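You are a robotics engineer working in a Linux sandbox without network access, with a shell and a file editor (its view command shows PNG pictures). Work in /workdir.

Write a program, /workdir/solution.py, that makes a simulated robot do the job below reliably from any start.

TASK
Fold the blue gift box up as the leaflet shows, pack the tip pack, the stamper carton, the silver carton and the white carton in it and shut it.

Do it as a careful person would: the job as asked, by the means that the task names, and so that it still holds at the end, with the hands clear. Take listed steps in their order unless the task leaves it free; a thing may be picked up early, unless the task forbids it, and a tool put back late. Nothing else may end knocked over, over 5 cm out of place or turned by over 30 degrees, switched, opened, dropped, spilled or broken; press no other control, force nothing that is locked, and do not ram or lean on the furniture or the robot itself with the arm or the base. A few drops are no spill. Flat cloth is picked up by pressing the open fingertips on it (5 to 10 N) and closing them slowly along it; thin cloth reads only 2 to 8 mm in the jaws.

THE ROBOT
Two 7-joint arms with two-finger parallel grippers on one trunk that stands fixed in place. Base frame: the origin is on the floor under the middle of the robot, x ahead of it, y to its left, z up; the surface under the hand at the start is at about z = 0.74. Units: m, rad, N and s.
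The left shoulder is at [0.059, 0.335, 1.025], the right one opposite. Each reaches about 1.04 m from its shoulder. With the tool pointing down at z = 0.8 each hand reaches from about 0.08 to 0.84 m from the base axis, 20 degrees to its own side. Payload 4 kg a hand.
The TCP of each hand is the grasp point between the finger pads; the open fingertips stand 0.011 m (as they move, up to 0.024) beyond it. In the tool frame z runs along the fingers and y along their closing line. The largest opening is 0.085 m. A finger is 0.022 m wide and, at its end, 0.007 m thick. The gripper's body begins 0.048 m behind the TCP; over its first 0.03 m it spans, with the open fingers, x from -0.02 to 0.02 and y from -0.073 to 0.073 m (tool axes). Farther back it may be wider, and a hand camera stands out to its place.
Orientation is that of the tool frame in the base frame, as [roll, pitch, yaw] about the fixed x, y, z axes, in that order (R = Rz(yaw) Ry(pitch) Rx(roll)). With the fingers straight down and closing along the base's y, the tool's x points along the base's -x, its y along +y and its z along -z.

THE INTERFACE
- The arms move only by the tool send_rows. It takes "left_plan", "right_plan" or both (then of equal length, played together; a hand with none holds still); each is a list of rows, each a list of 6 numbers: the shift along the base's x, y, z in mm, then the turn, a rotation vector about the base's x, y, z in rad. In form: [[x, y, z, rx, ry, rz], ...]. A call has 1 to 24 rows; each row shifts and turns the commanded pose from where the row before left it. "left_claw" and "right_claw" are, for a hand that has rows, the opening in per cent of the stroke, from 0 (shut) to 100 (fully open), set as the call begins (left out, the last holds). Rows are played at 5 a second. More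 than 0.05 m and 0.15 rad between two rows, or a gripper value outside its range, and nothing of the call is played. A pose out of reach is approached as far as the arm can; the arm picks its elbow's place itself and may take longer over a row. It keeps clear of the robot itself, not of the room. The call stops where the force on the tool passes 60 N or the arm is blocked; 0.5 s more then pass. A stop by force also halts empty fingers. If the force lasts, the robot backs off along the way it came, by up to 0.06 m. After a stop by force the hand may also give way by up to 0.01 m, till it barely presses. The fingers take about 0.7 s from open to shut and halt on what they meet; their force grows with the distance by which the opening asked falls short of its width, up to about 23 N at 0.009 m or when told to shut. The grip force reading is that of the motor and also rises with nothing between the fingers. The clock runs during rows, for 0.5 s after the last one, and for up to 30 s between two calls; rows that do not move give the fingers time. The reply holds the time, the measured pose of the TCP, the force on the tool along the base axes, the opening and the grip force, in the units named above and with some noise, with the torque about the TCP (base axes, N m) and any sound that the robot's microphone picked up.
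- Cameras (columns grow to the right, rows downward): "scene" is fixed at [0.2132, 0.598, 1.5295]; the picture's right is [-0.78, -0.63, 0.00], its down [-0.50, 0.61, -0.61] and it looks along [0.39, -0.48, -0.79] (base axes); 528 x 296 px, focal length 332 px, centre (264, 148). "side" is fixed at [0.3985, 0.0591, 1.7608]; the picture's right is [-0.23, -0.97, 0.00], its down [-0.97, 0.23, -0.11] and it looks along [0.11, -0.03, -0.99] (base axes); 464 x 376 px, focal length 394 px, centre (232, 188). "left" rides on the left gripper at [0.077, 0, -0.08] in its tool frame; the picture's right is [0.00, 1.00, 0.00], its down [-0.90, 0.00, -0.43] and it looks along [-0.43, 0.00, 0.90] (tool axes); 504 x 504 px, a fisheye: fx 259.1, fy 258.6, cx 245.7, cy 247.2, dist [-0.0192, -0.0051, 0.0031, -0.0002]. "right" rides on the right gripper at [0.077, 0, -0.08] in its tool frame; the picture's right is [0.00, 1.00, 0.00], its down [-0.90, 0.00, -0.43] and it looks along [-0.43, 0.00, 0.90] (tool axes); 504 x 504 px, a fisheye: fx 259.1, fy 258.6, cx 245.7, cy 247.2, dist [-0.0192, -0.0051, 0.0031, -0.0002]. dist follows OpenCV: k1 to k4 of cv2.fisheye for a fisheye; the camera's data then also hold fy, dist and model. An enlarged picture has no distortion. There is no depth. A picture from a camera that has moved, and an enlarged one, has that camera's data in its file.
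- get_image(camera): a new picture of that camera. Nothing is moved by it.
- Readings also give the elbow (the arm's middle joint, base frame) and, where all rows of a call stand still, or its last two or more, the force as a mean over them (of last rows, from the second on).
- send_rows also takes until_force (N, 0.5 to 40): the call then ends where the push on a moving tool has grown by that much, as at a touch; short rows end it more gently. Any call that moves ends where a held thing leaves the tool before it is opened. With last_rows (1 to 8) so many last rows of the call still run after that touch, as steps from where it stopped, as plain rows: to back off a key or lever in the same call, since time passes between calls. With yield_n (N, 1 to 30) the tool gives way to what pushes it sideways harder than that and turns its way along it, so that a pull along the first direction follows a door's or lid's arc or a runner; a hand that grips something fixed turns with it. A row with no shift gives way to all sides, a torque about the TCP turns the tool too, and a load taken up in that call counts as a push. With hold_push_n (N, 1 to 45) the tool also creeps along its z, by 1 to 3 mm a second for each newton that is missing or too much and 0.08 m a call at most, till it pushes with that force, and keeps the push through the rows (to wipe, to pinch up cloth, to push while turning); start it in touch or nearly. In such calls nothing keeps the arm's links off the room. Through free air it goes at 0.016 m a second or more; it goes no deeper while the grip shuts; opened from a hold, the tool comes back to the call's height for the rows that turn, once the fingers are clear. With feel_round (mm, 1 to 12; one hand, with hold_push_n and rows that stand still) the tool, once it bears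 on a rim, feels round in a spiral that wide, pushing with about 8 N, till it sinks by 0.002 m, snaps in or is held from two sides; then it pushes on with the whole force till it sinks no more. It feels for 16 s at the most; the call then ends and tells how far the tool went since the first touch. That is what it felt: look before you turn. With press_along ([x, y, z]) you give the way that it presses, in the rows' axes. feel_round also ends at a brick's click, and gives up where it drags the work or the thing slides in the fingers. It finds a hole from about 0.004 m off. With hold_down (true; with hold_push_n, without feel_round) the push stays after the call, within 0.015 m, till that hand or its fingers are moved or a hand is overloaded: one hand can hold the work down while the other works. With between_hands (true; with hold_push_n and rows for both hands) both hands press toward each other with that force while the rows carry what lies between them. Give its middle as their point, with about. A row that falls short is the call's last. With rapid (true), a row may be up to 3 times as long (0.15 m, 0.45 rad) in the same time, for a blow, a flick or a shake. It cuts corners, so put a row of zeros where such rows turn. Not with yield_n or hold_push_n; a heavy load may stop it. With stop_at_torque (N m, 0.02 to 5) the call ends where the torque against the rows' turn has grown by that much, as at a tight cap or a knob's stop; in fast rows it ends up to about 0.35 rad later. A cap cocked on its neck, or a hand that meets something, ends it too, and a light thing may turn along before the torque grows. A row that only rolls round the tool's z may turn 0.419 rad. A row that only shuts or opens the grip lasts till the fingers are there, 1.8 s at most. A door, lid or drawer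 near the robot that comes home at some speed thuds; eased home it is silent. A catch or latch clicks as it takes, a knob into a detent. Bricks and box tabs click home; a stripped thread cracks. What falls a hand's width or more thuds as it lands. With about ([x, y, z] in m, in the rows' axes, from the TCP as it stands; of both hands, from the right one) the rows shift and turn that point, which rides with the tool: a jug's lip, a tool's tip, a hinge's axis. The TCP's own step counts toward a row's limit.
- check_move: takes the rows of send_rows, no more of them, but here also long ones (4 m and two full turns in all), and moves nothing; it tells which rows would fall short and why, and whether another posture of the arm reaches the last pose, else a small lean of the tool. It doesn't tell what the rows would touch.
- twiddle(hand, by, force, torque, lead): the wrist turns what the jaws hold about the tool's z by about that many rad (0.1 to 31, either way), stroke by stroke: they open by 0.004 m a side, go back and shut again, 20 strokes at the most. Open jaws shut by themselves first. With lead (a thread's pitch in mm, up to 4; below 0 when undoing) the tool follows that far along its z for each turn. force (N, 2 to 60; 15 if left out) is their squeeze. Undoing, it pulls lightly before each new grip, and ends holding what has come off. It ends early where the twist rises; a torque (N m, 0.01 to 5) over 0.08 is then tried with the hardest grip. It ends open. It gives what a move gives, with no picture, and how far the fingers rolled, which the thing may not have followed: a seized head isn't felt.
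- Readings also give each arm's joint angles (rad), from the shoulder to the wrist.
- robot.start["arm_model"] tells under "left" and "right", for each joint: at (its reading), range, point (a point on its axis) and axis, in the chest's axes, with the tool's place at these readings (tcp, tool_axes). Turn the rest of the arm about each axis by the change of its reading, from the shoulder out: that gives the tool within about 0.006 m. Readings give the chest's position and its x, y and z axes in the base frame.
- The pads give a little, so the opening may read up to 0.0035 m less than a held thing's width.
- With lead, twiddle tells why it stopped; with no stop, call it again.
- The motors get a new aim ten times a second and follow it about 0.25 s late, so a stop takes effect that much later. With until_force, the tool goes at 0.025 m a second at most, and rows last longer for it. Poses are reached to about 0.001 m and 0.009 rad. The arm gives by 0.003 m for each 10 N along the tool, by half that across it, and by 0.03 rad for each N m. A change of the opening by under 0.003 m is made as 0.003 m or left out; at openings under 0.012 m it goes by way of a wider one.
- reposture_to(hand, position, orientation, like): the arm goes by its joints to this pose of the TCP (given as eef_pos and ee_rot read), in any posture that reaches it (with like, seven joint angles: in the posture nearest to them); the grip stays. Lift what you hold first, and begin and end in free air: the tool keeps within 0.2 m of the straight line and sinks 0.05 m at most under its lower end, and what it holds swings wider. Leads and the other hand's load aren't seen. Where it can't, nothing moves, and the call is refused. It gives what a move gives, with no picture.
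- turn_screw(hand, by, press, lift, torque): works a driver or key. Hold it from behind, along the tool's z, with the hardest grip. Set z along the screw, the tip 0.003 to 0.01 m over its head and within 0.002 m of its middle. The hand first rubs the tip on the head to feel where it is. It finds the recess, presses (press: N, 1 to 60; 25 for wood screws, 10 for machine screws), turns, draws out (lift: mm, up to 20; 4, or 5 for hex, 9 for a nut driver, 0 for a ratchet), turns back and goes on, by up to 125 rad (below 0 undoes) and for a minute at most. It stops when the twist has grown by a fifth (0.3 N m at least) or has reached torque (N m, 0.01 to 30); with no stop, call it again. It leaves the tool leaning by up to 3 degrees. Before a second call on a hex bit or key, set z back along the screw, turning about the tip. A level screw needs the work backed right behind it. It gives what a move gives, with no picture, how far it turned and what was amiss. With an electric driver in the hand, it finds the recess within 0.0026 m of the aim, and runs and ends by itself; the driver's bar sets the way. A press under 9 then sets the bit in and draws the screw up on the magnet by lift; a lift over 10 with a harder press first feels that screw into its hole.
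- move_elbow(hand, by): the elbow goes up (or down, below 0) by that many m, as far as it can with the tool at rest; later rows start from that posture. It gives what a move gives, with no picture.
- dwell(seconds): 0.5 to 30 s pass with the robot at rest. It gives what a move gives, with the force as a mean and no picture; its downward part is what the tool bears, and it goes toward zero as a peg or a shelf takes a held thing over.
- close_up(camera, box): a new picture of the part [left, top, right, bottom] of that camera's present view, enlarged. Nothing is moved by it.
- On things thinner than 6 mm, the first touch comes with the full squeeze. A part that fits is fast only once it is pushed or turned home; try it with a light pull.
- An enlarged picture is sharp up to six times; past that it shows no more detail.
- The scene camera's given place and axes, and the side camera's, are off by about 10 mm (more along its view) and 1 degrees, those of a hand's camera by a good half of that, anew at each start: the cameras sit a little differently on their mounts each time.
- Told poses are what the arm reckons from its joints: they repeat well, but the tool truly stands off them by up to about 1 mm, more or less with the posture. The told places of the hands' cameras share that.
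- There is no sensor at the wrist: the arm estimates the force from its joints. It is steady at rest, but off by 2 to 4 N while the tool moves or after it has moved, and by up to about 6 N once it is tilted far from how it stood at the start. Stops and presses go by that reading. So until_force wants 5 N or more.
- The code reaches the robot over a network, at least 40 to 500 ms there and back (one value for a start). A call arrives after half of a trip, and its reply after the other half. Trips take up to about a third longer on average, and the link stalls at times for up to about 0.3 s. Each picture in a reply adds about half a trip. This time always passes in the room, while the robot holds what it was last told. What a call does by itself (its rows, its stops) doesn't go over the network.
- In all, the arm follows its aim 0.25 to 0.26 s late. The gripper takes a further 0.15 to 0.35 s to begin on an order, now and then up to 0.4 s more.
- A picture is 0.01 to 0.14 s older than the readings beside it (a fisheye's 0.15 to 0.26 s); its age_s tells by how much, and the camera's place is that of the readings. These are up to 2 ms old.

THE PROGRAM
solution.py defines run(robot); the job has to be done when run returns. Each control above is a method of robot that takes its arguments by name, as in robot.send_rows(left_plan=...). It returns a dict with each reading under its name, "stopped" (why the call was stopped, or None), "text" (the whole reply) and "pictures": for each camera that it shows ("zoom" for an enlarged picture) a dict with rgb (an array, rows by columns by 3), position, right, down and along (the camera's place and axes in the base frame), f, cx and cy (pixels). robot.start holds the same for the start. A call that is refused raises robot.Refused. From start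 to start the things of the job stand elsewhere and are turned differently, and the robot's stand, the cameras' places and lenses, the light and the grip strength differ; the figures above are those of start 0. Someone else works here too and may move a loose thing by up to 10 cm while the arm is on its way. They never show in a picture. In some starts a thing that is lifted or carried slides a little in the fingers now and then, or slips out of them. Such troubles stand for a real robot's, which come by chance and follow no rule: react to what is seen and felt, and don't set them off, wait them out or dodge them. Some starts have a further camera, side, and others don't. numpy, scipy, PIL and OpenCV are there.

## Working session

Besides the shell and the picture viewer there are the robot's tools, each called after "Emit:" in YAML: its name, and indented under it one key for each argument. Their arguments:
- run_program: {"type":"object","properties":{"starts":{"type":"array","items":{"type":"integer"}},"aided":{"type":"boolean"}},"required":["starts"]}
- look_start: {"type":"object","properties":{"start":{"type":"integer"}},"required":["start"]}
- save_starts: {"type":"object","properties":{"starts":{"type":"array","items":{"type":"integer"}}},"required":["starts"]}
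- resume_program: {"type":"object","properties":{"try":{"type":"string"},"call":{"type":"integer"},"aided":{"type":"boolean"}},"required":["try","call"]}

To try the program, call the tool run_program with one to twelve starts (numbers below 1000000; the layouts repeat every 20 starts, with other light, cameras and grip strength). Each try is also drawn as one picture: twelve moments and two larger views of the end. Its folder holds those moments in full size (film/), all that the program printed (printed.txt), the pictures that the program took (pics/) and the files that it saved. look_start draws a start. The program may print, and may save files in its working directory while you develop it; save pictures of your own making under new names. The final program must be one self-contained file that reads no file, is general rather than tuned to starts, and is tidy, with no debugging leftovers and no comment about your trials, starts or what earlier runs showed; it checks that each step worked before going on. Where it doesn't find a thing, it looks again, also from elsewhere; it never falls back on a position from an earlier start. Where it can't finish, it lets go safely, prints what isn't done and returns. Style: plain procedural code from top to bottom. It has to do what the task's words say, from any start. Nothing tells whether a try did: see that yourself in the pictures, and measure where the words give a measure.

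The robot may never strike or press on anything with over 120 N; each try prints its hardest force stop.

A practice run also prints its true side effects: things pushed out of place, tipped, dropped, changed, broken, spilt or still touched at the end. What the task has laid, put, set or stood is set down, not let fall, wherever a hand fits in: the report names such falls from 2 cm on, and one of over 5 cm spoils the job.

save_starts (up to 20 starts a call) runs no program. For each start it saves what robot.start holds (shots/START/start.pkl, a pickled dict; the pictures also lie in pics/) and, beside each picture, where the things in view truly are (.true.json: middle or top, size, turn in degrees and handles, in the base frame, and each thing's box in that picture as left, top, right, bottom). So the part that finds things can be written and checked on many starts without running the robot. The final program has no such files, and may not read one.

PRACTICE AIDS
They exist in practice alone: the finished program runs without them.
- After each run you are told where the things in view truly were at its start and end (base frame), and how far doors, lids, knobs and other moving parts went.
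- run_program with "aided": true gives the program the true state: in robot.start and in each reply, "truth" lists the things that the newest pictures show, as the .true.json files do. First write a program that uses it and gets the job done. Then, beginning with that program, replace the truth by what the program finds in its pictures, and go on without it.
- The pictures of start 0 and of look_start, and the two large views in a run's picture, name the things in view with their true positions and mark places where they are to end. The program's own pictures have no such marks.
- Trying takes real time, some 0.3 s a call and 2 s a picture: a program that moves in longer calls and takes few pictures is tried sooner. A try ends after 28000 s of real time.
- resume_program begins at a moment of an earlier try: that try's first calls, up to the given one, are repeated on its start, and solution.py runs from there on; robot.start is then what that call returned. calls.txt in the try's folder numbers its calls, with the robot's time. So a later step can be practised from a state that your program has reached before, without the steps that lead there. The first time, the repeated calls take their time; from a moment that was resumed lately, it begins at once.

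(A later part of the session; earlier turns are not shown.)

View /workdir/runs/072_start71/film.png

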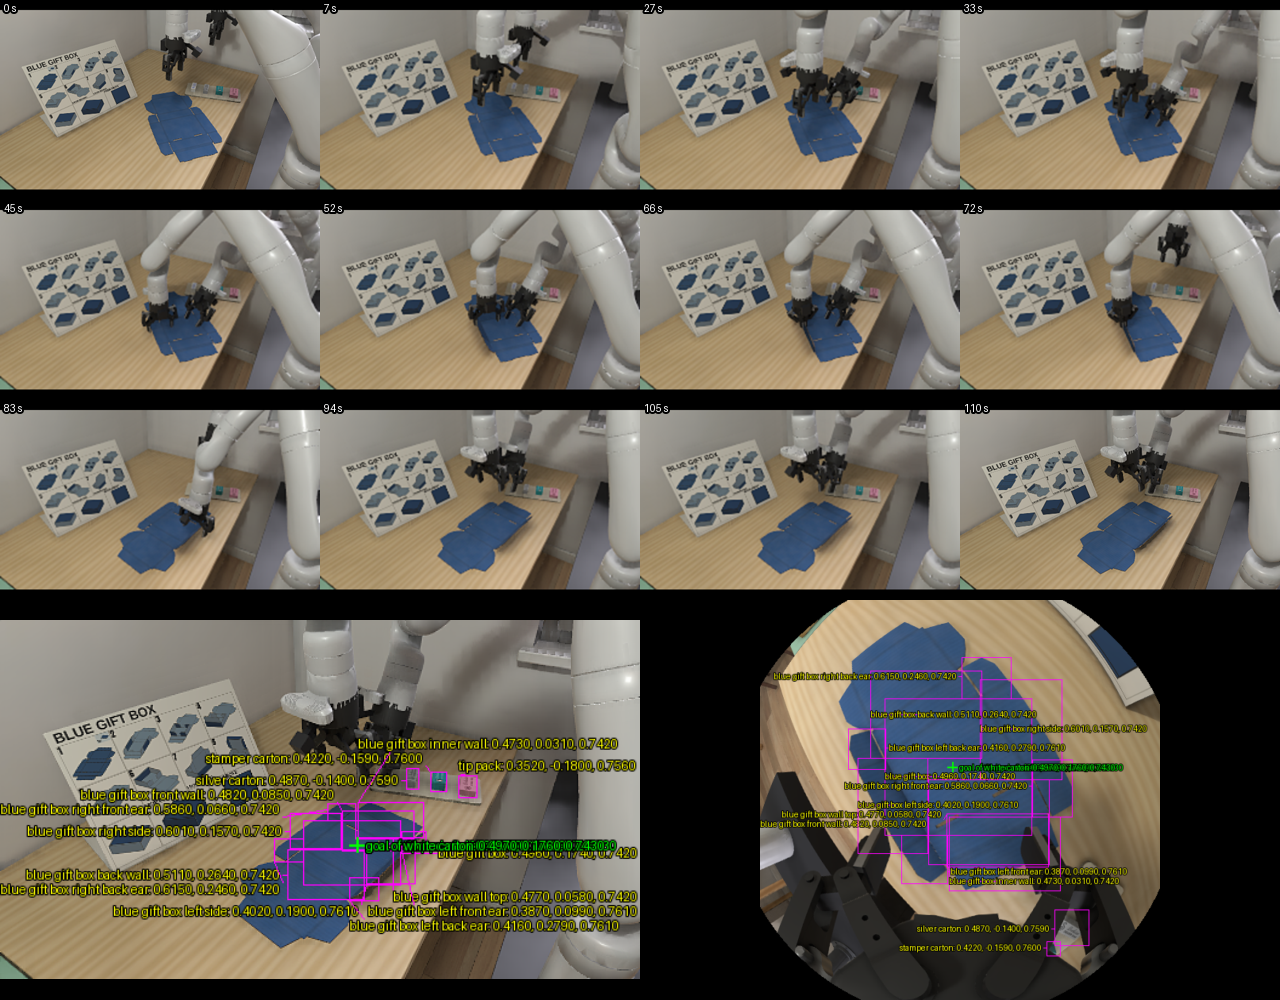

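```bash
cd /workdir && ls && cat dev/motion.py && cat dev/dbg.py && cat mk.py
```

```text
__pycache__
dev
last.sh
mk.py
old
pics
runs
shots
solution.py
start0
sum.sh
tools
tr.sh
view
"""Fold the blue gift box as its leaflet shows, pack the four items in it and shut it.

Lengths are in mm and angles in degrees. A frame or place is [x, y, z, yaw]. In the box's frame, u runs to its
right, v toward its lid and z up from the table. A hand's pose is [x, y, z, spin, lean_x, lean_y]: its TCP, its
turn about the upright, and how far its wrist leans over that way. Everything is found with the hand cameras.
"""
import itertools
import re

import cv2
import numpy as np
from scipy import ndimage
from scipy.optimize import least_squares
from scipy.spatial.transform import Rotation

HANDS = ("left", "right")
DOWN = np.diag([-1.0, 1.0, -1.0])
SHOULDERS = {"left": (59.0, 335.0, 1025.0), "right": (59.0, -335.0, 1025.0)}
WRIST, REACH = 310.0, 738.0  # from the TCP to the wrist, and from the shoulder to the wrist at most
TABLE = 740.0
BOARD = TABLE + 8
CARD = 2.8
WORK = np.array([485.0, 170.0, TABLE, -10.0])  # where both hands reach all of the blank
ITEMS = {"tip pack": (70, 40, 17), "stamper carton": (52, 34, 24), "silver carton": (62, 23, 22), "white carton": (62, 23, 22)}
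SLOTS = {"tip pack": (-19.5, 5), "stamper carton": (22.5, 2), "silver carton": (-56, 0), "white carton": (56, 0)}

now = {}  # the robot, its last reply, each hand's commanded pose and what is known of the box and the items


# Moving the hands

def rot_z(deg):
    c, s = np.cos(np.radians(deg)), np.sin(np.radians(deg))
    return np.array([[c, -s, 0.0], [s, c, 0.0], [0.0, 0.0, 1.0]])


def unit(deg):
    return np.array([np.cos(np.radians(deg)), np.sin(np.radians(deg))])


def lean_turn(lean):
    return Rotation.from_rotvec(np.radians([-lean[1], lean[0], 0.0])).as_matrix()


def axes_of(pose):
    return lean_turn(pose[4:6]) @ rot_z(pose[3] - 180.0) @ DOWN


def tip_length(gap):
    """How far the fingertips stand beyond the TCP at this opening."""
    return np.sqrt(56.8 ** 2 - (gap / 2 - 5.44) ** 2) - 32.5


def to_base(frame, points):
    return np.asarray(points, float) @ rot_z(frame[3]).T + frame[:3]


def to_frame(frame, points):
    return (np.asarray(points, float) - frame[:3]) @ rot_z(frame[3])


def pose_at(tip, spin, lean=(0, 0), gap=0.0, finger=None, frame=None):
    """The pose with the fingertips at a point of the box's frame; with finger (u, v), the inner edge of the one on that side."""
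    frame = now["box"] if frame is None else np.array(frame, float)
    turn = rot_z(frame[3])[:2, :2]
    pose = np.concatenate([to_base(frame, tip), [spin + frame[3]], turn @ np.array(lean, float)])
    axes = axes_of(pose)
    across = 0.0 if finger is None else np.sign(axes[:2, 1] @ turn @ finger) * gap / 2
    pose[:3] -= axes @ [0.0, across, tip_length(gap)]
    return pose


def pose_of(position, axes, about_spin):
    side = -axes[:2, 2]
    lean = side * np.degrees(np.arctan2(np.linalg.norm(side), -axes[2, 2])) / (np.linalg.norm(side) + 1e-12)
    ahead = lean_turn(lean).T @ axes[:, 0]
    spin = about_spin + (np.degrees(np.arctan2(ahead[1], ahead[0])) - about_spin + 180) % 360 - 180
    return np.concatenate([position, [spin], lean])


def measured(hand):
    """The hand's pose as it reads; the wrist's joint tells which whole turn the spin is in."""
    position, axes = np.array(now["reply"][hand + "_eef_pos"]), Rotation.from_euler("xyz", now["reply"][hand + "_ee_rot"]).as_matrix()
    roll = np.degrees(now["reply"][hand + "_joint angles"][6])
    forearm = position - now["reply"][hand + "_elbow"] - WRIST / 1000 * axes[:, 2]
    return pose_of(1000 * position, axes, np.degrees(np.arctan2(forearm[1], forearm[0])) + (roll if hand == "right" else -roll))


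def spread(poses, pace, turn_pace):
    """Row numbers at which the poses are reached."""
    steps = np.diff(poses, axis=0)
    turns = np.hypot(steps[:, 3], np.linalg.norm(steps[:, 4:], axis=1))
    need = np.maximum(np.linalg.norm(steps[:, :3], axis=1) / pace, turns / turn_pace)
    return np.concatenate([[0.0], np.cumsum(need + 1e-6)])


def rows_along(route):
    return [(b[:3] - a[:3]).tolist() + Rotation.from_matrix(axes_of(b) @ axes_of(a).T).as_rotvec().tolist()
            for a, b in zip(route, route[1:])]


def in_reach(hand, poses):
    rows = rows_along([now[hand], (now[hand] + poses[0]) / 2, *poses])
    return "fall short" not in now["robot"].check_move(**{hand + "_plan": rows})["text"]


def move(plans, gaps=None, pace=45.0, turn_pace=8.0, rest=0, held=-1.0, **options):
    """Take hands through their poses at so many mm and degrees a row; why that was stopped, or None."""
    routes = {hand: np.vstack([now[hand], poses]) for hand, poses in plans.items()}
    marks = {hand: spread(route, pace, turn_pace) for hand, route in routes.items()}
    count = max(1, *(int(np.ceil(mark[-1] - 1e-3)) for mark in marks.values()))
    for hand, mark in marks.items():
        at = np.append(np.linspace(0, mark[-1], count + 1), [mark[-1]] * rest)
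        routes[hand] = np.array([np.interp(at, mark, column) for column in routes[hand].T]).T
    for first in range(0, count + rest, 24):
        call = dict(options)
        for hand, route in routes.items():
            call[hand + "_plan"] = rows_along(route[first:first + 25])
            if gaps and hand in gaps:
                call[hand + "_claw"] = float(np.clip(gaps[hand] / 0.85, 0, 100))
        now["reply"] = now["robot"].send_rows(**call)
        stopped = now["reply"]["stopped"] or next((line for line in now["reply"]["text"].splitlines() if "out of reach" in line), None)
        if stopped:
            row = first + int(re.search(r"row (\d+)|$", stopped).group(1) or 1)
            for hand, route in routes.items():
                now[hand] = measured(hand)
                if "until_force" in options:
                    way = route[-1, :3] - route[0, :3]
                    now[hand] = route[0] + (route[-1] - route[0]) * ((now[hand] - route[0])[:3] @ way) / (way @ way + 1e-9)
            if "left the tool" in stopped and gap_of("right") > held:
                return move({hand: route[row:] for hand, route in routes.items()}, gaps, pace, turn_pace, 0, held, **options)
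            return stopped
        for hand, route in routes.items():
            now[hand] = route[first:first + 25][-1].copy()
    return None


def require(stopped):
    if stopped:
        raise RuntimeError(f"a move was stopped: {stopped}")


def go(hand, poses, gap=None, **options):
    """Move one hand; a stop is an error unless a touch was asked for."""
    stopped = move({hand: poses}, None if gap is None else {hand: gap}, **options)
    require("until_force" not in options and stopped)
    return stopped


def move_both(left, right, gap, **options):
    require(move({"left": [left], "right": [right]}, dict.fromkeys(HANDS, gap), **options))


def shifted(hand, by):
    return now[hand] + np.concatenate([by, np.zeros(3)])


def touch_down(hand, depth, newtons=6):
    """How far the hand went down, of so far at most, till it touched."""
    before = now[hand][2]
    go(hand, [shifted(hand, [0, 0, -depth])], pace=3.0 if depth < 30 else 5.0, until_force=newtons)
    return before - now[hand][2]


def give(hand):
    """How far the hand must be sent to press one newton straight down, given the arm's springiness."""
    out = (now[hand][:3] - SHOULDERS[hand])[:2] / 1000
    return -(0.27 + 1.17 * out @ out) * np.append(0.38 * out / np.linalg.norm(out), 1.0)


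def bear(hand, newtons):
    """Press straight down, and keep that up while the other hand works."""
    way = give(hand)
    newtons = min(newtons, 25.0 / np.linalg.norm(way))
    go(hand, [shifted(hand, (newtons - 10) * way)], pace=5.0, rest=1)
    go(hand, [now[hand]], rest=5, hold_push_n=newtons, hold_down=True, press_along=(way / np.linalg.norm(way)).tolist())


def let_up(hand, height):
    """Take the push off along the way it was put on, so that nothing is dragged, and lift."""
    rest = measured(hand)
    now[hand] = rest + np.append(force(hand)[2] * give(hand), np.zeros(3))
    move({hand: [rest]}, pace=5.0)
    settle(hand)
    move({hand: [shifted(hand, [0, 0, height])]})


def settle(hand):
    now[hand] = measured(hand)


def force(hand):
    return np.array(now["reply"][hand + "_wrist_force"])


def gap_of(hand):
    return 1000 * now["reply"][hand + "_finger_gap"]


def tip_of(hand):
    pose = measured(hand)
    return pose[:3] + axes_of(pose)[:, 2] * tip_length(gap_of(hand))


def wait(seconds):
    now["reply"] = now["robot"].dwell(seconds=seconds)


def tuck_elbow(hand):
    """Raise the elbow, which keeps it near the trunk and off the room's walls."""
    now["reply"] = now["robot"].move_elbow(hand=hand, by=0.2)
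    settle(hand)


def rise(hand, height):
    if now[hand][2] < TABLE + height:
        go(hand, [shifted(hand, [0, 0, TABLE + height - now[hand][2]])], pace=25.0)


import json, pickle, base64
np.set_printoptions(precision=1, suppress=True, linewidth=200)
AB = {'left side': 'LS', 'right side': 'RS', 'left front ear': 'lfe', 'right front ear': 'rfe', 'left back ear': 'lbe', 'right back ear': 'rbe',
      'front wall': 'FW', 'wall top': 'WT', 'inner wall': 'IW', 'back wall': 'BW', 'lid': 'LID', 'flap': 'FLAP', 'left wing': 'lw', 'right wing': 'rw'}
DBG = {'calls': 0, 'truth': {}, 'last': {}, 'looks': []}
RESUME = None
STOP = None


def log(*a):
    with open('log.txt', 'a') as f:
        print(*a, file=f)


def note_truth(r):
    for t in r.get('truth', []):
        DBG['truth'][t['name'].replace('blue gift box ', '').replace('lid wing', 'wing').replace('lid flap', 'flap')] = t


class Spy:
    def __init__(self, robot):
        self.robot = robot; self.start = robot.start; self.Refused = robot.Refused
    def __getattr__(self, name):
        def call(**k):
            DBG['calls'] += 1
            r = getattr(self.robot, name)(**k)
            note_truth(r)
            if 'right_elbow' in r:
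                DBG['elbow'] = min(DBG.get('elbow', 0), r['right_elbow'][1])
            if name not in ('get_image', 'close_up', 'check_move'):
                for l in r['text'].split('\n'):
                    if not l.startswith(('left_', 'right_', 'time_s', 'chest', 'left joints', 'right joints')) and l.strip() and 'by as much as was asked' not in l and 'held thing left' not in l and 'stops so far' not in l and 'can: row 1' not in l and 'touch' not in l:
                        log('   >>', l[:160])
            return r
        return call


def dbg_init():
    note_truth(now['robot'].start)
    now['robot'] = Spy(now['robot'])
    if RESUME:
        now['reply'] = now['robot'].dwell(seconds=0.5)
        state = pickle.loads(base64.b64decode(RESUME[min(RESUME, key=lambda t: abs(t + 1 - now['reply']['time_s']))]))
        DBG['calls'] = state.pop('calls') + 1
        now.update(state)
        if isinstance(now.get('packed'), set): now['packed'] = {n: ITEMS[n] for n in now['packed']}


def stage(name):
    state = {k: v for k, v in now.items() if k not in ('robot', 'reply', 'survey', 'things')}
    state['calls'] = DBG['calls']; state['stage'] = name
    with open('stages.txt', 'a') as f:
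        f.write(f"{name}|{DBG['calls']}|{base64.b64encode(pickle.dumps(state)).decode()}\n")
    log(f"== {name} (call {DBG['calls']}, {now['reply']['time_s']:.0f}s) elbow before {DBG.pop('elbow', 0)}")
    if name == STOP:
        raise KeyError('stop for practice')


def true_angles():
    return {n: DBG['truth'][n]['now'] for n in AB if n in DBG['truth']}


def true_box():
    b = DBG['truth'].get('blue gift box')
    return None if b is None else np.array([b['centre'][0] * 1000, b['centre'][1] * 1000, 740.0, b['yaw']])


def box_error():
    b = true_box()
    return '' if b is None else f"box{to_frame(now['box'], b[:3])[:2]} {b[3] - now['box'][3]:.1f} t{DBG['truth']['blue gift box']['tilt']}"


def st(tag, *hands):
    box = now['box']; s = ''
    for h in hands:
        s += f" {h[0]}:{to_frame(box, tip_of(h))} F{(force(h) @ rot_z(box[3])).round()} g{gap_of(h):.1f}"
    a = true_angles()
    ch = ' '.join(f"{AB[n]}={v:.0f}" for n, v in a.items() if abs(v - DBG['last'].get(n, 0)) >= 2)
    DBG['last'].update({n: v for n, v in a.items() if abs(v - DBG['last'].get(n, 0)) >= 2})
    log(f"{now['reply']['time_s']:.0f}s {tag}{s} | {ch} {box_error()}")


def seen(fresh=()):
    a = true_angles()
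    DBG['last'].update(a)
    log(f"{now['reply']['time_s']:.0f}s   look {now['box'][[0, 1, 3]]} {now['counts']} {box_error()} " + ' '.join(
        f"{AB[n]}={now['creases'].get(n, 0):.0f}/{a.get(n, np.nan):.0f}" for n in AB if n in now['creases'] and (abs(now['creases'][n] - a.get(n, 0)) > 4 or n in fresh)))
    DBG['looks'].append(dict(call=DBG['calls'], box=now['box'].tolist(), creases=dict(now['creases']), truth=dict(DBG['truth']),
                             mounts={h: m.tolist() for h, m in now['mounts'].items()}, holder=now['holder']))
    json.dump(DBG['looks'], open('looks.json', 'w'))


PHASES = ['survey', 'fold_up', 'pack_up', 'shut']


def todo(name):
    if PHASES.index(name) < PHASES.index(now.get('phase', 'survey')):
        return False
    now['phase'] = name
    if name != 'survey':
        stage(name)
    return True


def item_error(name, place):
    t = DBG['truth'].get(name)
    if t is None:
        return ''
    return f"err{place[:2] - 1000 * np.array(t['centre'][:2])} z{place[2] - 1000 * t['foot_top_z'][1]:.0f} {(place[3] - t['yaw'] + 90) % 180 - 90:.0f} t{t['tilt']} uv{to_frame(now['box'], 1000 * np.array(t['centre']))}"


def keep_case(name, pictures, score, solid):
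    t = DBG['truth'].get(name)
    log(f"   solid {name} {score:.2f} uv{to_frame(now['box'], solid[0])} inclines{np.degrees(np.arcsin(np.clip(solid[1][2], -1, 1)))}",
        t and f"err{solid[0] - 1000 * np.array(t['centre'])} tilt {np.degrees(np.arccos(solid[1][2, 2])):.0f}/{t['tilt']}")
    keep = ('rgb', 'position', 'right', 'down', 'along', 'f', 'fy', 'cx', 'cy', 'dist', 'hand')
    DBG['cases'] = DBG.get('cases', -1) + 1
    pickle.dump(dict(name=name, truth=DBG['truth'], now={k: now[k] for k in ('box', 'creases', 'items', 'packed', 'mounts')},
                     ring=[{k: p[k] for k in keep} for p in pictures]), open(f"case{DBG['cases']}.pkl", 'wb'))


def keep_flat(name, pictures, guess):
    keep = ('rgb', 'position', 'right', 'down', 'along', 'f', 'fy', 'cx', 'cy', 'dist', 'hand')
    DBG['flats'] = DBG.get('flats', -1) + 1
    pickle.dump(dict(name=name, guess=guess, truth=DBG['truth'], now={k: now[k] for k in ('box', 'creases', 'items', 'packed', 'mounts')},
                     pics=[{k: p[k] for k in keep} for p in pictures]), open(f"flat{DBG['flats']:02d}.pkl", 'wb'))
#!/usr/bin/env python3
"""mk.py [final] [stop=NAME] [resume=RUN:STAGE]"""
import sys,os,re,py_compile
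os.chdir('/workdir')
args=dict(a.split('=',1) if '=' in a else (a,1) for a in sys.argv[1:])
parts=['motion','vision','items','loose','fold','pack','main']
rd=lambda p: open(f'dev/{p}.py').read() if os.path.exists(f'dev/{p}.py') else ''
if 'final' in args:
    s=''.join(map(rd,parts))
    out=[]; lines=s.split('\n'); skip_indent=None
    for l in lines:
        if l.endswith('# dbg'):
            if l.split('#')[0].rstrip().endswith(':'): skip_indent=len(l)-len(l.lstrip())
            continue
        if skip_indent is not None:
            if l.strip() and len(l)-len(l.lstrip())>skip_indent: l=l[4:]
            else: skip_indent=None
        out.append(l)
    s='\n'.join(out)
else:
    d=rd('dbg')
    if 'stop' in args: d=d.replace('STOP = None',f"STOP = {args['stop']!r}")
    if 'resume' in args:
        states={}
        for one in args['resume'].split(','):
            run,name=one.split(':')
            line=[l for l in open(f'runs/{run}/stages.txt') if l.split('|')[0]==name][0].strip().split('|')
            t=[l for l in open(f'runs/{run}/log.txt') if l.startswith(f'== {name} (')][0]
            states[int(re.search(r', (\d+)s\)',t).group(1))]=line[2]; print('resume',run,'call',line[1],t.strip())
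        d=d.replace('RESUME = None',f'RESUME = {states!r}')
    s=''.join(map(rd,parts))+d+(rd(args['extra']) if 'extra' in args else '')
open('solution.py','w').write(s); py_compile.compile('solution.py',doraise=True); print(len(s.split('\n')),'lines')
```

```bash
cd /workdir && cat dev/fold.py
```

```text
# Folding

def survey():
    """Find the flat blank, and learn from it how the hand cameras sit."""
    for hand in HANDS:
        tuck_elbow(hand)
    for x in (450, 520, 380):
        pictures = []
        for y, z, spin in ((330, 1000, 180), (60, 960, 180), (60, 1000, 0), (330, 960, 0)):
            move_both([x, y, z, -spin, 0, 0], [x + 10, y - 270, z, spin, 0, 0], 85, rest=2)
            pictures += [photo(hand) for hand in HANDS]
        score, counts, box, mounts = find_blank(pictures)
        log('survey', score, counts, box, mounts)  # dbg
        if score > 0.8 and min(sum(counts[0::2]), sum(counts[1::2])) > 250:
            now.update(box=box, mounts=mounts, survey=pictures)
            return
    raise RuntimeError("no flat blank is to be seen")


def vantage(hand, height=230):
    """A pose from which the hand's camera sees the box; the left one stands farther back as the work goes on."""
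    v, lean = (190, 20) if now["creases"].get("back wall", 0.0) > 20 else (130, 10) if "front wall" in now["creases"] else (60, 10)
    v, lean = (-80, -10) if hand == "right" else (v, lean)
    return pose_at([0, v, height], 90 * np.sign(lean), (0, lean), 85, frame=[*now["box"][:3], WORK[3]])


def look(*creases):
    """Look at the box from above with the hands that are free, and read these creases anew."""
    for height in (230, 300):
        free = [hand for hand in HANDS if hand != now["holder"]]
        require(move({hand: [vantage(hand, height)] for hand in free}, dict.fromkeys(free, 85), rest=2))
        for hand in free:
            settle(hand)
        pictures = [photo(hand) for hand in HANDS]
        if find_box(pictures):
            for name in creases:
                read_crease(pictures, name, range(0, 91 if name in ("lid", "flap") else 121, 3))
            if creases:
                find_box(pictures)
            seen(creases)  # dbg
            return
    raise RuntimeError("the box isn't to be seen")


def press_on(hand, spot, toward, lean, gap):
    """Pin the card down at a spot with a hand that leans out of the other's way; false if it isn't felt there."""
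    go(hand, [pose_at([*spot, 95], toward, lean * unit(toward), gap)], gap)
    go(hand, [shifted(hand, [0, 0, -40])])
    height = 55 - touch_down(hand, 62, 7)
    st(f'press {height:.1f}', hand)  # dbg
    if not -3 < height < 15:
        go(hand, [shifted(hand, [0, 0, 95 - height])])
        return False
    bear(hand, 35)
    now["holder"] = hand
    if spot[1] > 66:
        now["creases"]["base"] = now["creases"].pop("back wall", 0.0)
    return True


def let_go():
    hand, now["holder"] = now["holder"], None
    if "base" in now["creases"]:
        now["creases"]["back wall"] = now["creases"].pop("base")
    if hand:
        let_up(hand, 5)
        move({hand: [shifted(hand, [0, 0, 90])]}, pace=20.0)


def stand_clear():
    """Open the jaws a little and lift both hands off the work."""
    let_go()
    wait(0.5)
    for hand in HANDS:
        settle(hand)
        move({hand: [now[hand]]}, {hand: gap_of(hand) + 12}, rest=3)
        move({hand: [shifted(hand, [0, 0, max(TABLE + 140 - now[hand][2], 0)])]}, pace=15.0)


def hold(hand, spot, toward, lean, gap):
    """Have a hand pin the box at a spot, and see that it is there."""
    for _ in range(4):
        if now["holder"] == hand and np.linalg.norm(to_frame(now["box"], tip_of(hand))[:2] - spot) < 12:
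            return
        if now["holder"]:
            let_go()
            look()
        press_on(hand, spot, toward, lean, gap)
        look()
    raise RuntimeError("the box couldn't be held down")


def stance(name):
    """The jaws' opening at a panel, and the lean that keeps the inner finger off the card."""
    return (85.0, 3.0) if PANELS[name][2][0] else (32.0, 8.0)


def beside(name, reach, height, gap=None):
    """The hand's pose with the outer finger's inner edge so far out from a panel's crease and so high."""
    (crease, out), (wide, lean) = PANELS[name][1:3], stance(name)
    return pose_at([*(crease + reach * out), height], 90 * abs(out[0]), lean * out, gap or wide, out)


def pinching(name, height=18.0, gap=3.0):
    return beside(name, 1.5 + 18 * np.tan(np.radians(stance(name)[1])), height, gap)


def length_of(name):
    crease, out, outline = PANELS[name][1:]
    return ((outline - crease) @ out)[np.abs((outline - crease) @ out[::-1]) < 15].max()


def sweep(name, first, last, floor=0.0):
    """The finger's way as it pushes a panel from one angle to another: under its edge first, then behind its face."""
    degrees = np.linspace(first, last, int(abs(last - first) / 5) + 2)
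    behind, angles, length = np.interp(degrees, [55, 60], [0, 1]), np.radians(degrees), length_of(name)
    reaches = (length - 11) * np.cos(angles) + 1.5 * behind * np.sin(angles)
    heights = (length - 5.5 - 5.5 * behind) * np.sin(angles) + floor * (1 - behind) + 1.5 * behind * (1 - np.cos(angles))
    return [beside(name, reach, height) for reach, height in zip(reaches, heights)]


def tip_up(hand, name):
    """Catch a panel's edge with the inside of a finger and push it up to 60 degrees, unless it stands higher."""
    angle, floor = now["creases"].get(name, 0.0), 0.0
    first, outside = max(angle - 10, 0.0), length_of(name) * np.cos(np.radians(min(angle, 90))) + 8
    go(hand, [beside(name, outside, 90)], stance(name)[0])
    if first < 5:
        go(hand, [beside(name, outside, 9)])
        first, floor = 0.0, max(8 - touch_down(hand, 13), -3.0)
        go(hand, [beside(name, outside, floor), sweep(name, 0, 0, floor)[0]], pace=3.0)
        st(f'edge {name} {floor:.1f}', hand)  # dbg
    else:
        go(hand, [beside(name, outside, (length_of(name) - 11) * np.sin(np.radians(first)))], pace=15.0)
    go(hand, sweep(name, first, max(first, 60), floor), pace=4.0)
    return max(first, 60)


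def fold_over(hand, name, top, seconds, newtons=0):
    """Fold a panel well past upright and keep it there a while, since the crease springs back."""
    go(hand, sweep(name, tip_up(hand, name), top), pace=8.0)
    if newtons:
        way = rot_z(now["box"][3]) @ [*(-0.45 * PANELS[name][2]), -0.9]
        go(hand, [now[hand]], rest=5 * seconds - 1, hold_push_n=newtons, press_along=way.tolist())
        st(f'over {name}', hand)  # dbg
        settle(hand)
    else:
        wait(seconds)
        st(f'over {name}', hand)  # dbg
    go(hand, sweep(name, top, 60) + [beside(name, 24, 36), beside(name, 24, 90)], pace=15.0)
    now["creases"][name] = 0.57 * top + newtons / 2


def take_panel(hand, name):
    """Stand a panel up and pinch it; false if the jaws don't hold it."""
    go(hand, sweep(name, tip_up(hand, name), 110), pace=6.0)
    st(f'tipped {name}', hand)  # dbg
    go(hand, sweep(name, 110, 70) + [beside(name, 16, 66), beside(name, 40, 66), beside(name, 40, 18)], pace=12.0)
    st(f'backed {name}', hand)  # dbg
    go(hand, [pinching(name, gap=None)], pace=6.0)
    if stance(name)[0] > 32:
        go(hand, [pinching(name, gap=58), pinching(name, gap=32)], 32, pace=7.0, rest=1)
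    go(hand, [pinching(name)], 0, pace=4.0, rest=2)
    st(f'pinch {name}', hand)  # dbg
    now["creases"][name] = 82.0
    return 1.0 < gap_of(hand) < 6


def slide_blank():
    """Stand the left side up and, by it, slide the blank to where both hands reach all of it."""
    toward = float(np.clip(-105 - now["box"][3], -90, 20))
    hold("right", 38 * unit(toward) + (10, 0), toward, 30, 60)
    places = plan_slide(now["survey"])
    if take_panel("left", "left side"):
        let_up("right", 5)
        now["holder"] = None
        go("right", [shifted("right", [0, 0, 90]), vantage("right") + [0, -120, 0, 0, 0, 0]])
        way = []
        for now["box"] in [now["box"], *places]:
            way.append(pinching("left side", 19.5))
        go("left", way, pace=12.0, turn_pace=4.0)
        st('slid', 'left')  # dbg
        now["goal"] = places[-1]
    go("left", [now["left"]], 85, rest=3)
    go("left", [shifted("left", [0, 0, 70])], pace=15.0)
    now["creases"]["left side"] = 60.0


def raise_side(name):
    hold("right", (-15 * PANELS[name][2][0], -35), -90, 30, 60)
    fold_over("left", name, 130, 5, 12)


def fold_ear(hand, name):
    """Push an ear round with the shut fingers, low down so that its side doesn't tip over instead."""
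    if hand == "left":
        hold("right", (-15, -35), -90, 30, 60)
    else:
        hold("left", (0, 25), 90, 20, 30)
    signs, top = np.sign(PANELS[name][1]), 142
    spin = 0 if name == "left back ear" else 90 * signs[1]

    def peg(angle, clear=0.0, height=None):
        place = [np.interp(angle, [0, 90, 150], [83, 84, 88]), 60.2] + 33 * unit(angle + 90) + (13.5 + clear) * unit(angle)
        lean = signs * [np.interp(angle, [0, 90, 150], [15 if spin else 5, 0, -4]), np.interp(angle, [0, 60], [8, 14])]
        return pose_at([*(signs * place), height or np.interp(angle, [40, 90], [9, 20])], spin, lean)
    go(hand, [peg(0, 18, 80)], 0)
    go(hand, [peg(0, 18)], pace=25.0)
    go(hand, [peg(angle) for angle in np.linspace(0, top, 11)], pace=12.0)
    wait(4)
    st(f'ear {name}', hand)  # dbg
    go(hand, [peg(angle) for angle in np.arange(top, 59, -15)] + [peg(60, 0, 80)], pace=20.0)
    now["creases"][name] = 0.58 * top


def at_front(v, z, lean=(0, 0), gap=0.0, finger=-1):
    """The right hand's pose over the front wall, by the inner edge of its outer finger (or its inner one, +1)."""
    return pose_at([44, v, z], 0, lean, gap, (0, finger))


def roll_inner_wall():
    """Carry the front wall up by the inner wall, turn that over the ears, and end with a finger on either side."""
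    if not take_panel("right", "inner wall"):
        raise RuntimeError("the inner wall wasn't caught")
    go("right", [at_front(*([-66.6, 1.4] + 54.7 * unit(180 - wall) + 18 * unit(100 - wall / 5)), (0, wall / 5 - 10))
                 for wall in np.linspace(0, 92, 13)], pace=6.0)
    wait(4)
    st('carried', 'right')  # dbg
    over = [at_front(*([-64, 55] + 25 * unit(180 - angle) + 1.5 * unit(270 - angle)), (0, 5 - (angle - 100) * 0.19), 24)
            for angle in range(100, 181, 10)]
    go("right", over[:1], 24, pace=4.0, rest=2)
    go("right", over, pace=5.0)
    st('over', 'right')  # dbg
    go("right", [at_front(-39, 56.5, (0, -10))], 0, pace=4.0, rest=2)
    go("right", [at_front(-37, 56.5, (0, 6))], pace=4.0)
    go("right", [at_front(-36, 56.5, (0, 6), 36, 1)], 36, pace=5.0, rest=2)
    st('reopen', 'right')  # dbg


def straddle_front_wall():
    """Take a rolled front wall that has sprung open between the fingers again."""
    def pushing(wall, gap=60.0):
        return at_front(*([-66.6, 1.4] + 38 * unit(180 - wall) + 1.5 * unit(270 - wall)), (0, -20), gap)
    first = now["creases"]["front wall"] - 15
    go("right", [pushing(first) + [0, 0, 70, 0, 0, 0]], 60)
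    go("right", [pushing(wall) for wall in np.linspace(first, 90, 8)], pace=8.0)
    st('upright', 'right')  # dbg
    go("right", [pushing(90, 38)], 38, pace=4.0, rest=1)
    st('straddle', 'right')  # dbg


def lock_front_wall():
    """Squeeze the inner wall against the front wall, and press it down till its tabs are in their slots."""
    hold("left", (0, 25), 90, 20, 30)
    if now["creases"].get("inner wall", 0.0) > 60 and now["creases"].get("front wall", 0.0) > 25:
        straddle_front_wall()
    else:
        roll_inner_wall()
    for gap, v, z in ((36, -73, 42), (30, -73, 32), (20, -72, 26), (0, -69, 25)):
        go("right", [at_front(v, z, (0, 0), max(gap, 9))], gap, pace=3.0, rest=2)
        st(f'squeeze {gap}', 'right')  # dbg
    wait(3)
    st('waited', 'right')  # dbg
    go("right", [at_front(-68, 24, (12, 0), 9)], 15, turn_pace=4.0, rest=1)
    st('eased', 'right')  # dbg
    go("right", [now["right"]], 0, rest=5)
    st('shut', 'right')  # dbg
    let_go()
    ridge = [pose_at([-48, -62, z], 90, (-5, 10)) for z in (72, 35)]
    go("left", [pose_at([-48, 0, 90], 90, (-5, 20)), ridge[0]], 0, pace=20.0)
    go("left", [ridge[1]], pace=3.0, rest=2)
    st('ridge', 'left', 'right')  # dbg
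    for _ in range(4):
        go("right", [shifted("right", 7 * give("right"))], pace=3.0, rest=2)
        st('rdown', 'left', 'right')  # dbg
    go("right", [now["right"]], 40, rest=4)
    st('open', 'left', 'right')  # dbg
    wait(3)
    go("left", [ridge[0]], pace=6.0)
    st('up', 'left', 'right')  # dbg
    go("left", [pose_at([0, 80, 120], 90, (0, 10))])
    go("right", [shifted("right", [0, 0, 80])], pace=15.0)
    locked = [name for name in now["creases"] if "back ear" not in name] + ["front wall", "wall top", "inner wall"]
    now["creases"].update(dict.fromkeys(locked, 90.0))


def raise_back_wall(top, flap_at_top, back_to):
    """Carry the back wall up by the lid's flap, and ease it back to an angle."""
    hold("right", (0, 15), -90, 20, 40)

    def held(wall, flap, reach=18.0, gap=0.0, aside=0.0):
        tip = [66.6, 1.4] + 171.2 * unit(wall) + reach * unit(wall + flap) + aside * unit(wall + flap - 90)
        return pose_at([0, *tip], 0, (0, 90 - wall - flap), gap)
    wall, flap = now["creases"].get("back wall", 0.0), max(now["creases"]["flap"], 62.0)
    to_edge = 28 * np.sin(np.radians(flap - now["creases"]["flap"]))
    go("left", [held(wall, flap, 80, 42, to_edge)], 42)
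    go("left", [held(wall, flap, 34, 42, to_edge), held(wall, flap, 20, 42)], pace=10.0)
    go("left", [held(wall, flap)], 0, pace=4.0, rest=4)
    st('pinch flap', 'left')  # dbg
    if 1.0 < gap_of("left") < 6:
        way = [(angle, np.interp(angle, [wall, top], [flap, flap_at_top])) for angle in np.linspace(wall, top, 10)]
        go("left", [held(*angles) for angles in way], pace=15.0)
        wait(3 if back_to else 0.5)
        st('carried', 'left')  # dbg
        wall, flap = back_to, np.interp(back_to, [0, 40], [75, 58])
        go("left", [held(*angles) for angles in np.linspace(way[-1], (wall, flap), 8)], pace=15.0, rest=0 if back_to else 10)
        now["creases"].update({"back wall": 8 + back_to / 2, "flap": 52.0})
    go("left", [held(wall, flap, 20, 42)], 42, rest=3)
    go("left", [held(wall, flap, 80, 42)], pace=20.0)


def fold_lid_part(name, top, seconds):
    hold("right", (0, 142), -90, 30, 40)
    fold_over("left", name, top, seconds)
```

```bash
cd /workdir && cat dev/main.py && ls runs/072_start71 && cat runs/072_start71/printed.txt | cut -c1-260 | head -120
```

```text
# The job

def attempt(step, *creases):
    """Do a step, back off if it goes wrong, and see how its creases stand."""
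    try:
        step()
    except RuntimeError as trouble:
        print(f"At the {creases[0]}: {trouble}")
        log('!!', trouble)  # dbg
        stand_clear()
    look(*creases)


def fold(name, wanted, step, *others):
    """Work at a crease till it is seen to stay at the wanted angle; after three tries a little less will do."""
    stage(name + str(wanted))  # dbg
    for _ in range(3):
        if now["creases"].get(name, 0.0) < wanted:
            attempt(step, name, *others)
    if now["creases"][name] < 0.88 * wanted:
        raise RuntimeError(f"the {name} doesn't stay folded")


def crease_back_wall():
    """Bend the lid's flap up a little, raise the back wall by it and lay that down again for the wings' turn."""
    fold("flap", 28, lambda: fold_lid_part("flap", 92, 2))
    raise_back_wall(90, 20, 0)


def fold_up():
    """Slide the blank into reach and fold it in the leaflet's order."""
    for _ in range(4):
        if "goal" not in now or np.abs(now["box"] - now["goal"]).max() > 25:
            attempt(slide_blank, "left side")
    if "goal" not in now or np.abs(now["box"] - now["goal"]).max() > 40:
        raise RuntimeError("the blank couldn't be slid into reach")
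    for name in ("left side", "right side"):
        fold(name, 74, lambda: raise_side(name))
    for hand, name in (("left", "left back ear"), ("left", "right back ear"), ("right", "left front ear"), ("right", "right front ear")):
        fold(name, 65, lambda: fold_ear(hand, name))
    fold("front wall", 82, lock_front_wall)
    fold("back wall", 3, crease_back_wall, "flap")
    for name in ("left wing", "right wing"):
        fold(name, 84, lambda: fold_lid_part(name, 162, 4))
    fold("flap", 50, lambda: fold_lid_part("flap", 112, 2))
    fold("back wall", 20, lambda: raise_back_wall(80, 40, 40))


def pack_up():
    """Put the items in one by one, then see once more that each still lies there."""
    let_go()
    look("back wall")
    for slack in (4.5, 9):
        for name in ITEMS:
            stage(name + str(slack))  # dbg
            pack(name, slack)
    rise("right", 120)


def shut():
    fold("lid", 86, shut_lid)


def run(robot):
    now.clear()
    now.update(robot=robot, reply=robot.start, holder=None, creases={}, items={}, packed={}, upset=set())
    now.update({hand: measured(hand) for hand in HANDS}, mounts=dict.fromkeys(HANDS, np.zeros(6)))
    dbg_init()  # dbg
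    steps = [("finding the blank", survey), ("folding the box", fold_up), ("packing it", pack_up), ("shutting it", shut)]
    try:
        while steps:
            if todo(steps[0][1].__name__):  # dbg
                steps[0][1]()
            steps.pop(0)
        stage('end')  # dbg
        print("The box is folded, packed and shut.")
    except (RuntimeError, robot.Refused) as trouble:
        print(f"Not done: {', '.join(name for name, _ in steps)} ({trouble}).")
        log("Not done:", trouble)  # dbg
        stand_clear()
calls.txt
film
film.png
log.txt
looks.json
pics
printed.txt
solution.py
stages.txt
At the left side: a move was stopped: right hand out of reach, approached as far as the arm can: row 4 (row 4: joint 5, 7 at its end (1 is at the shoulder); short by 0.003 m and 0.14 rad)
Not done: folding the box, packing it, shutting it (a move was stopped: right hand out of reach, approached as far as the arm can: row 1 (row 1: joint 5, 7 at its end (1 is at the shoulder); short by 0.004 m and 0.14 rad)).
```

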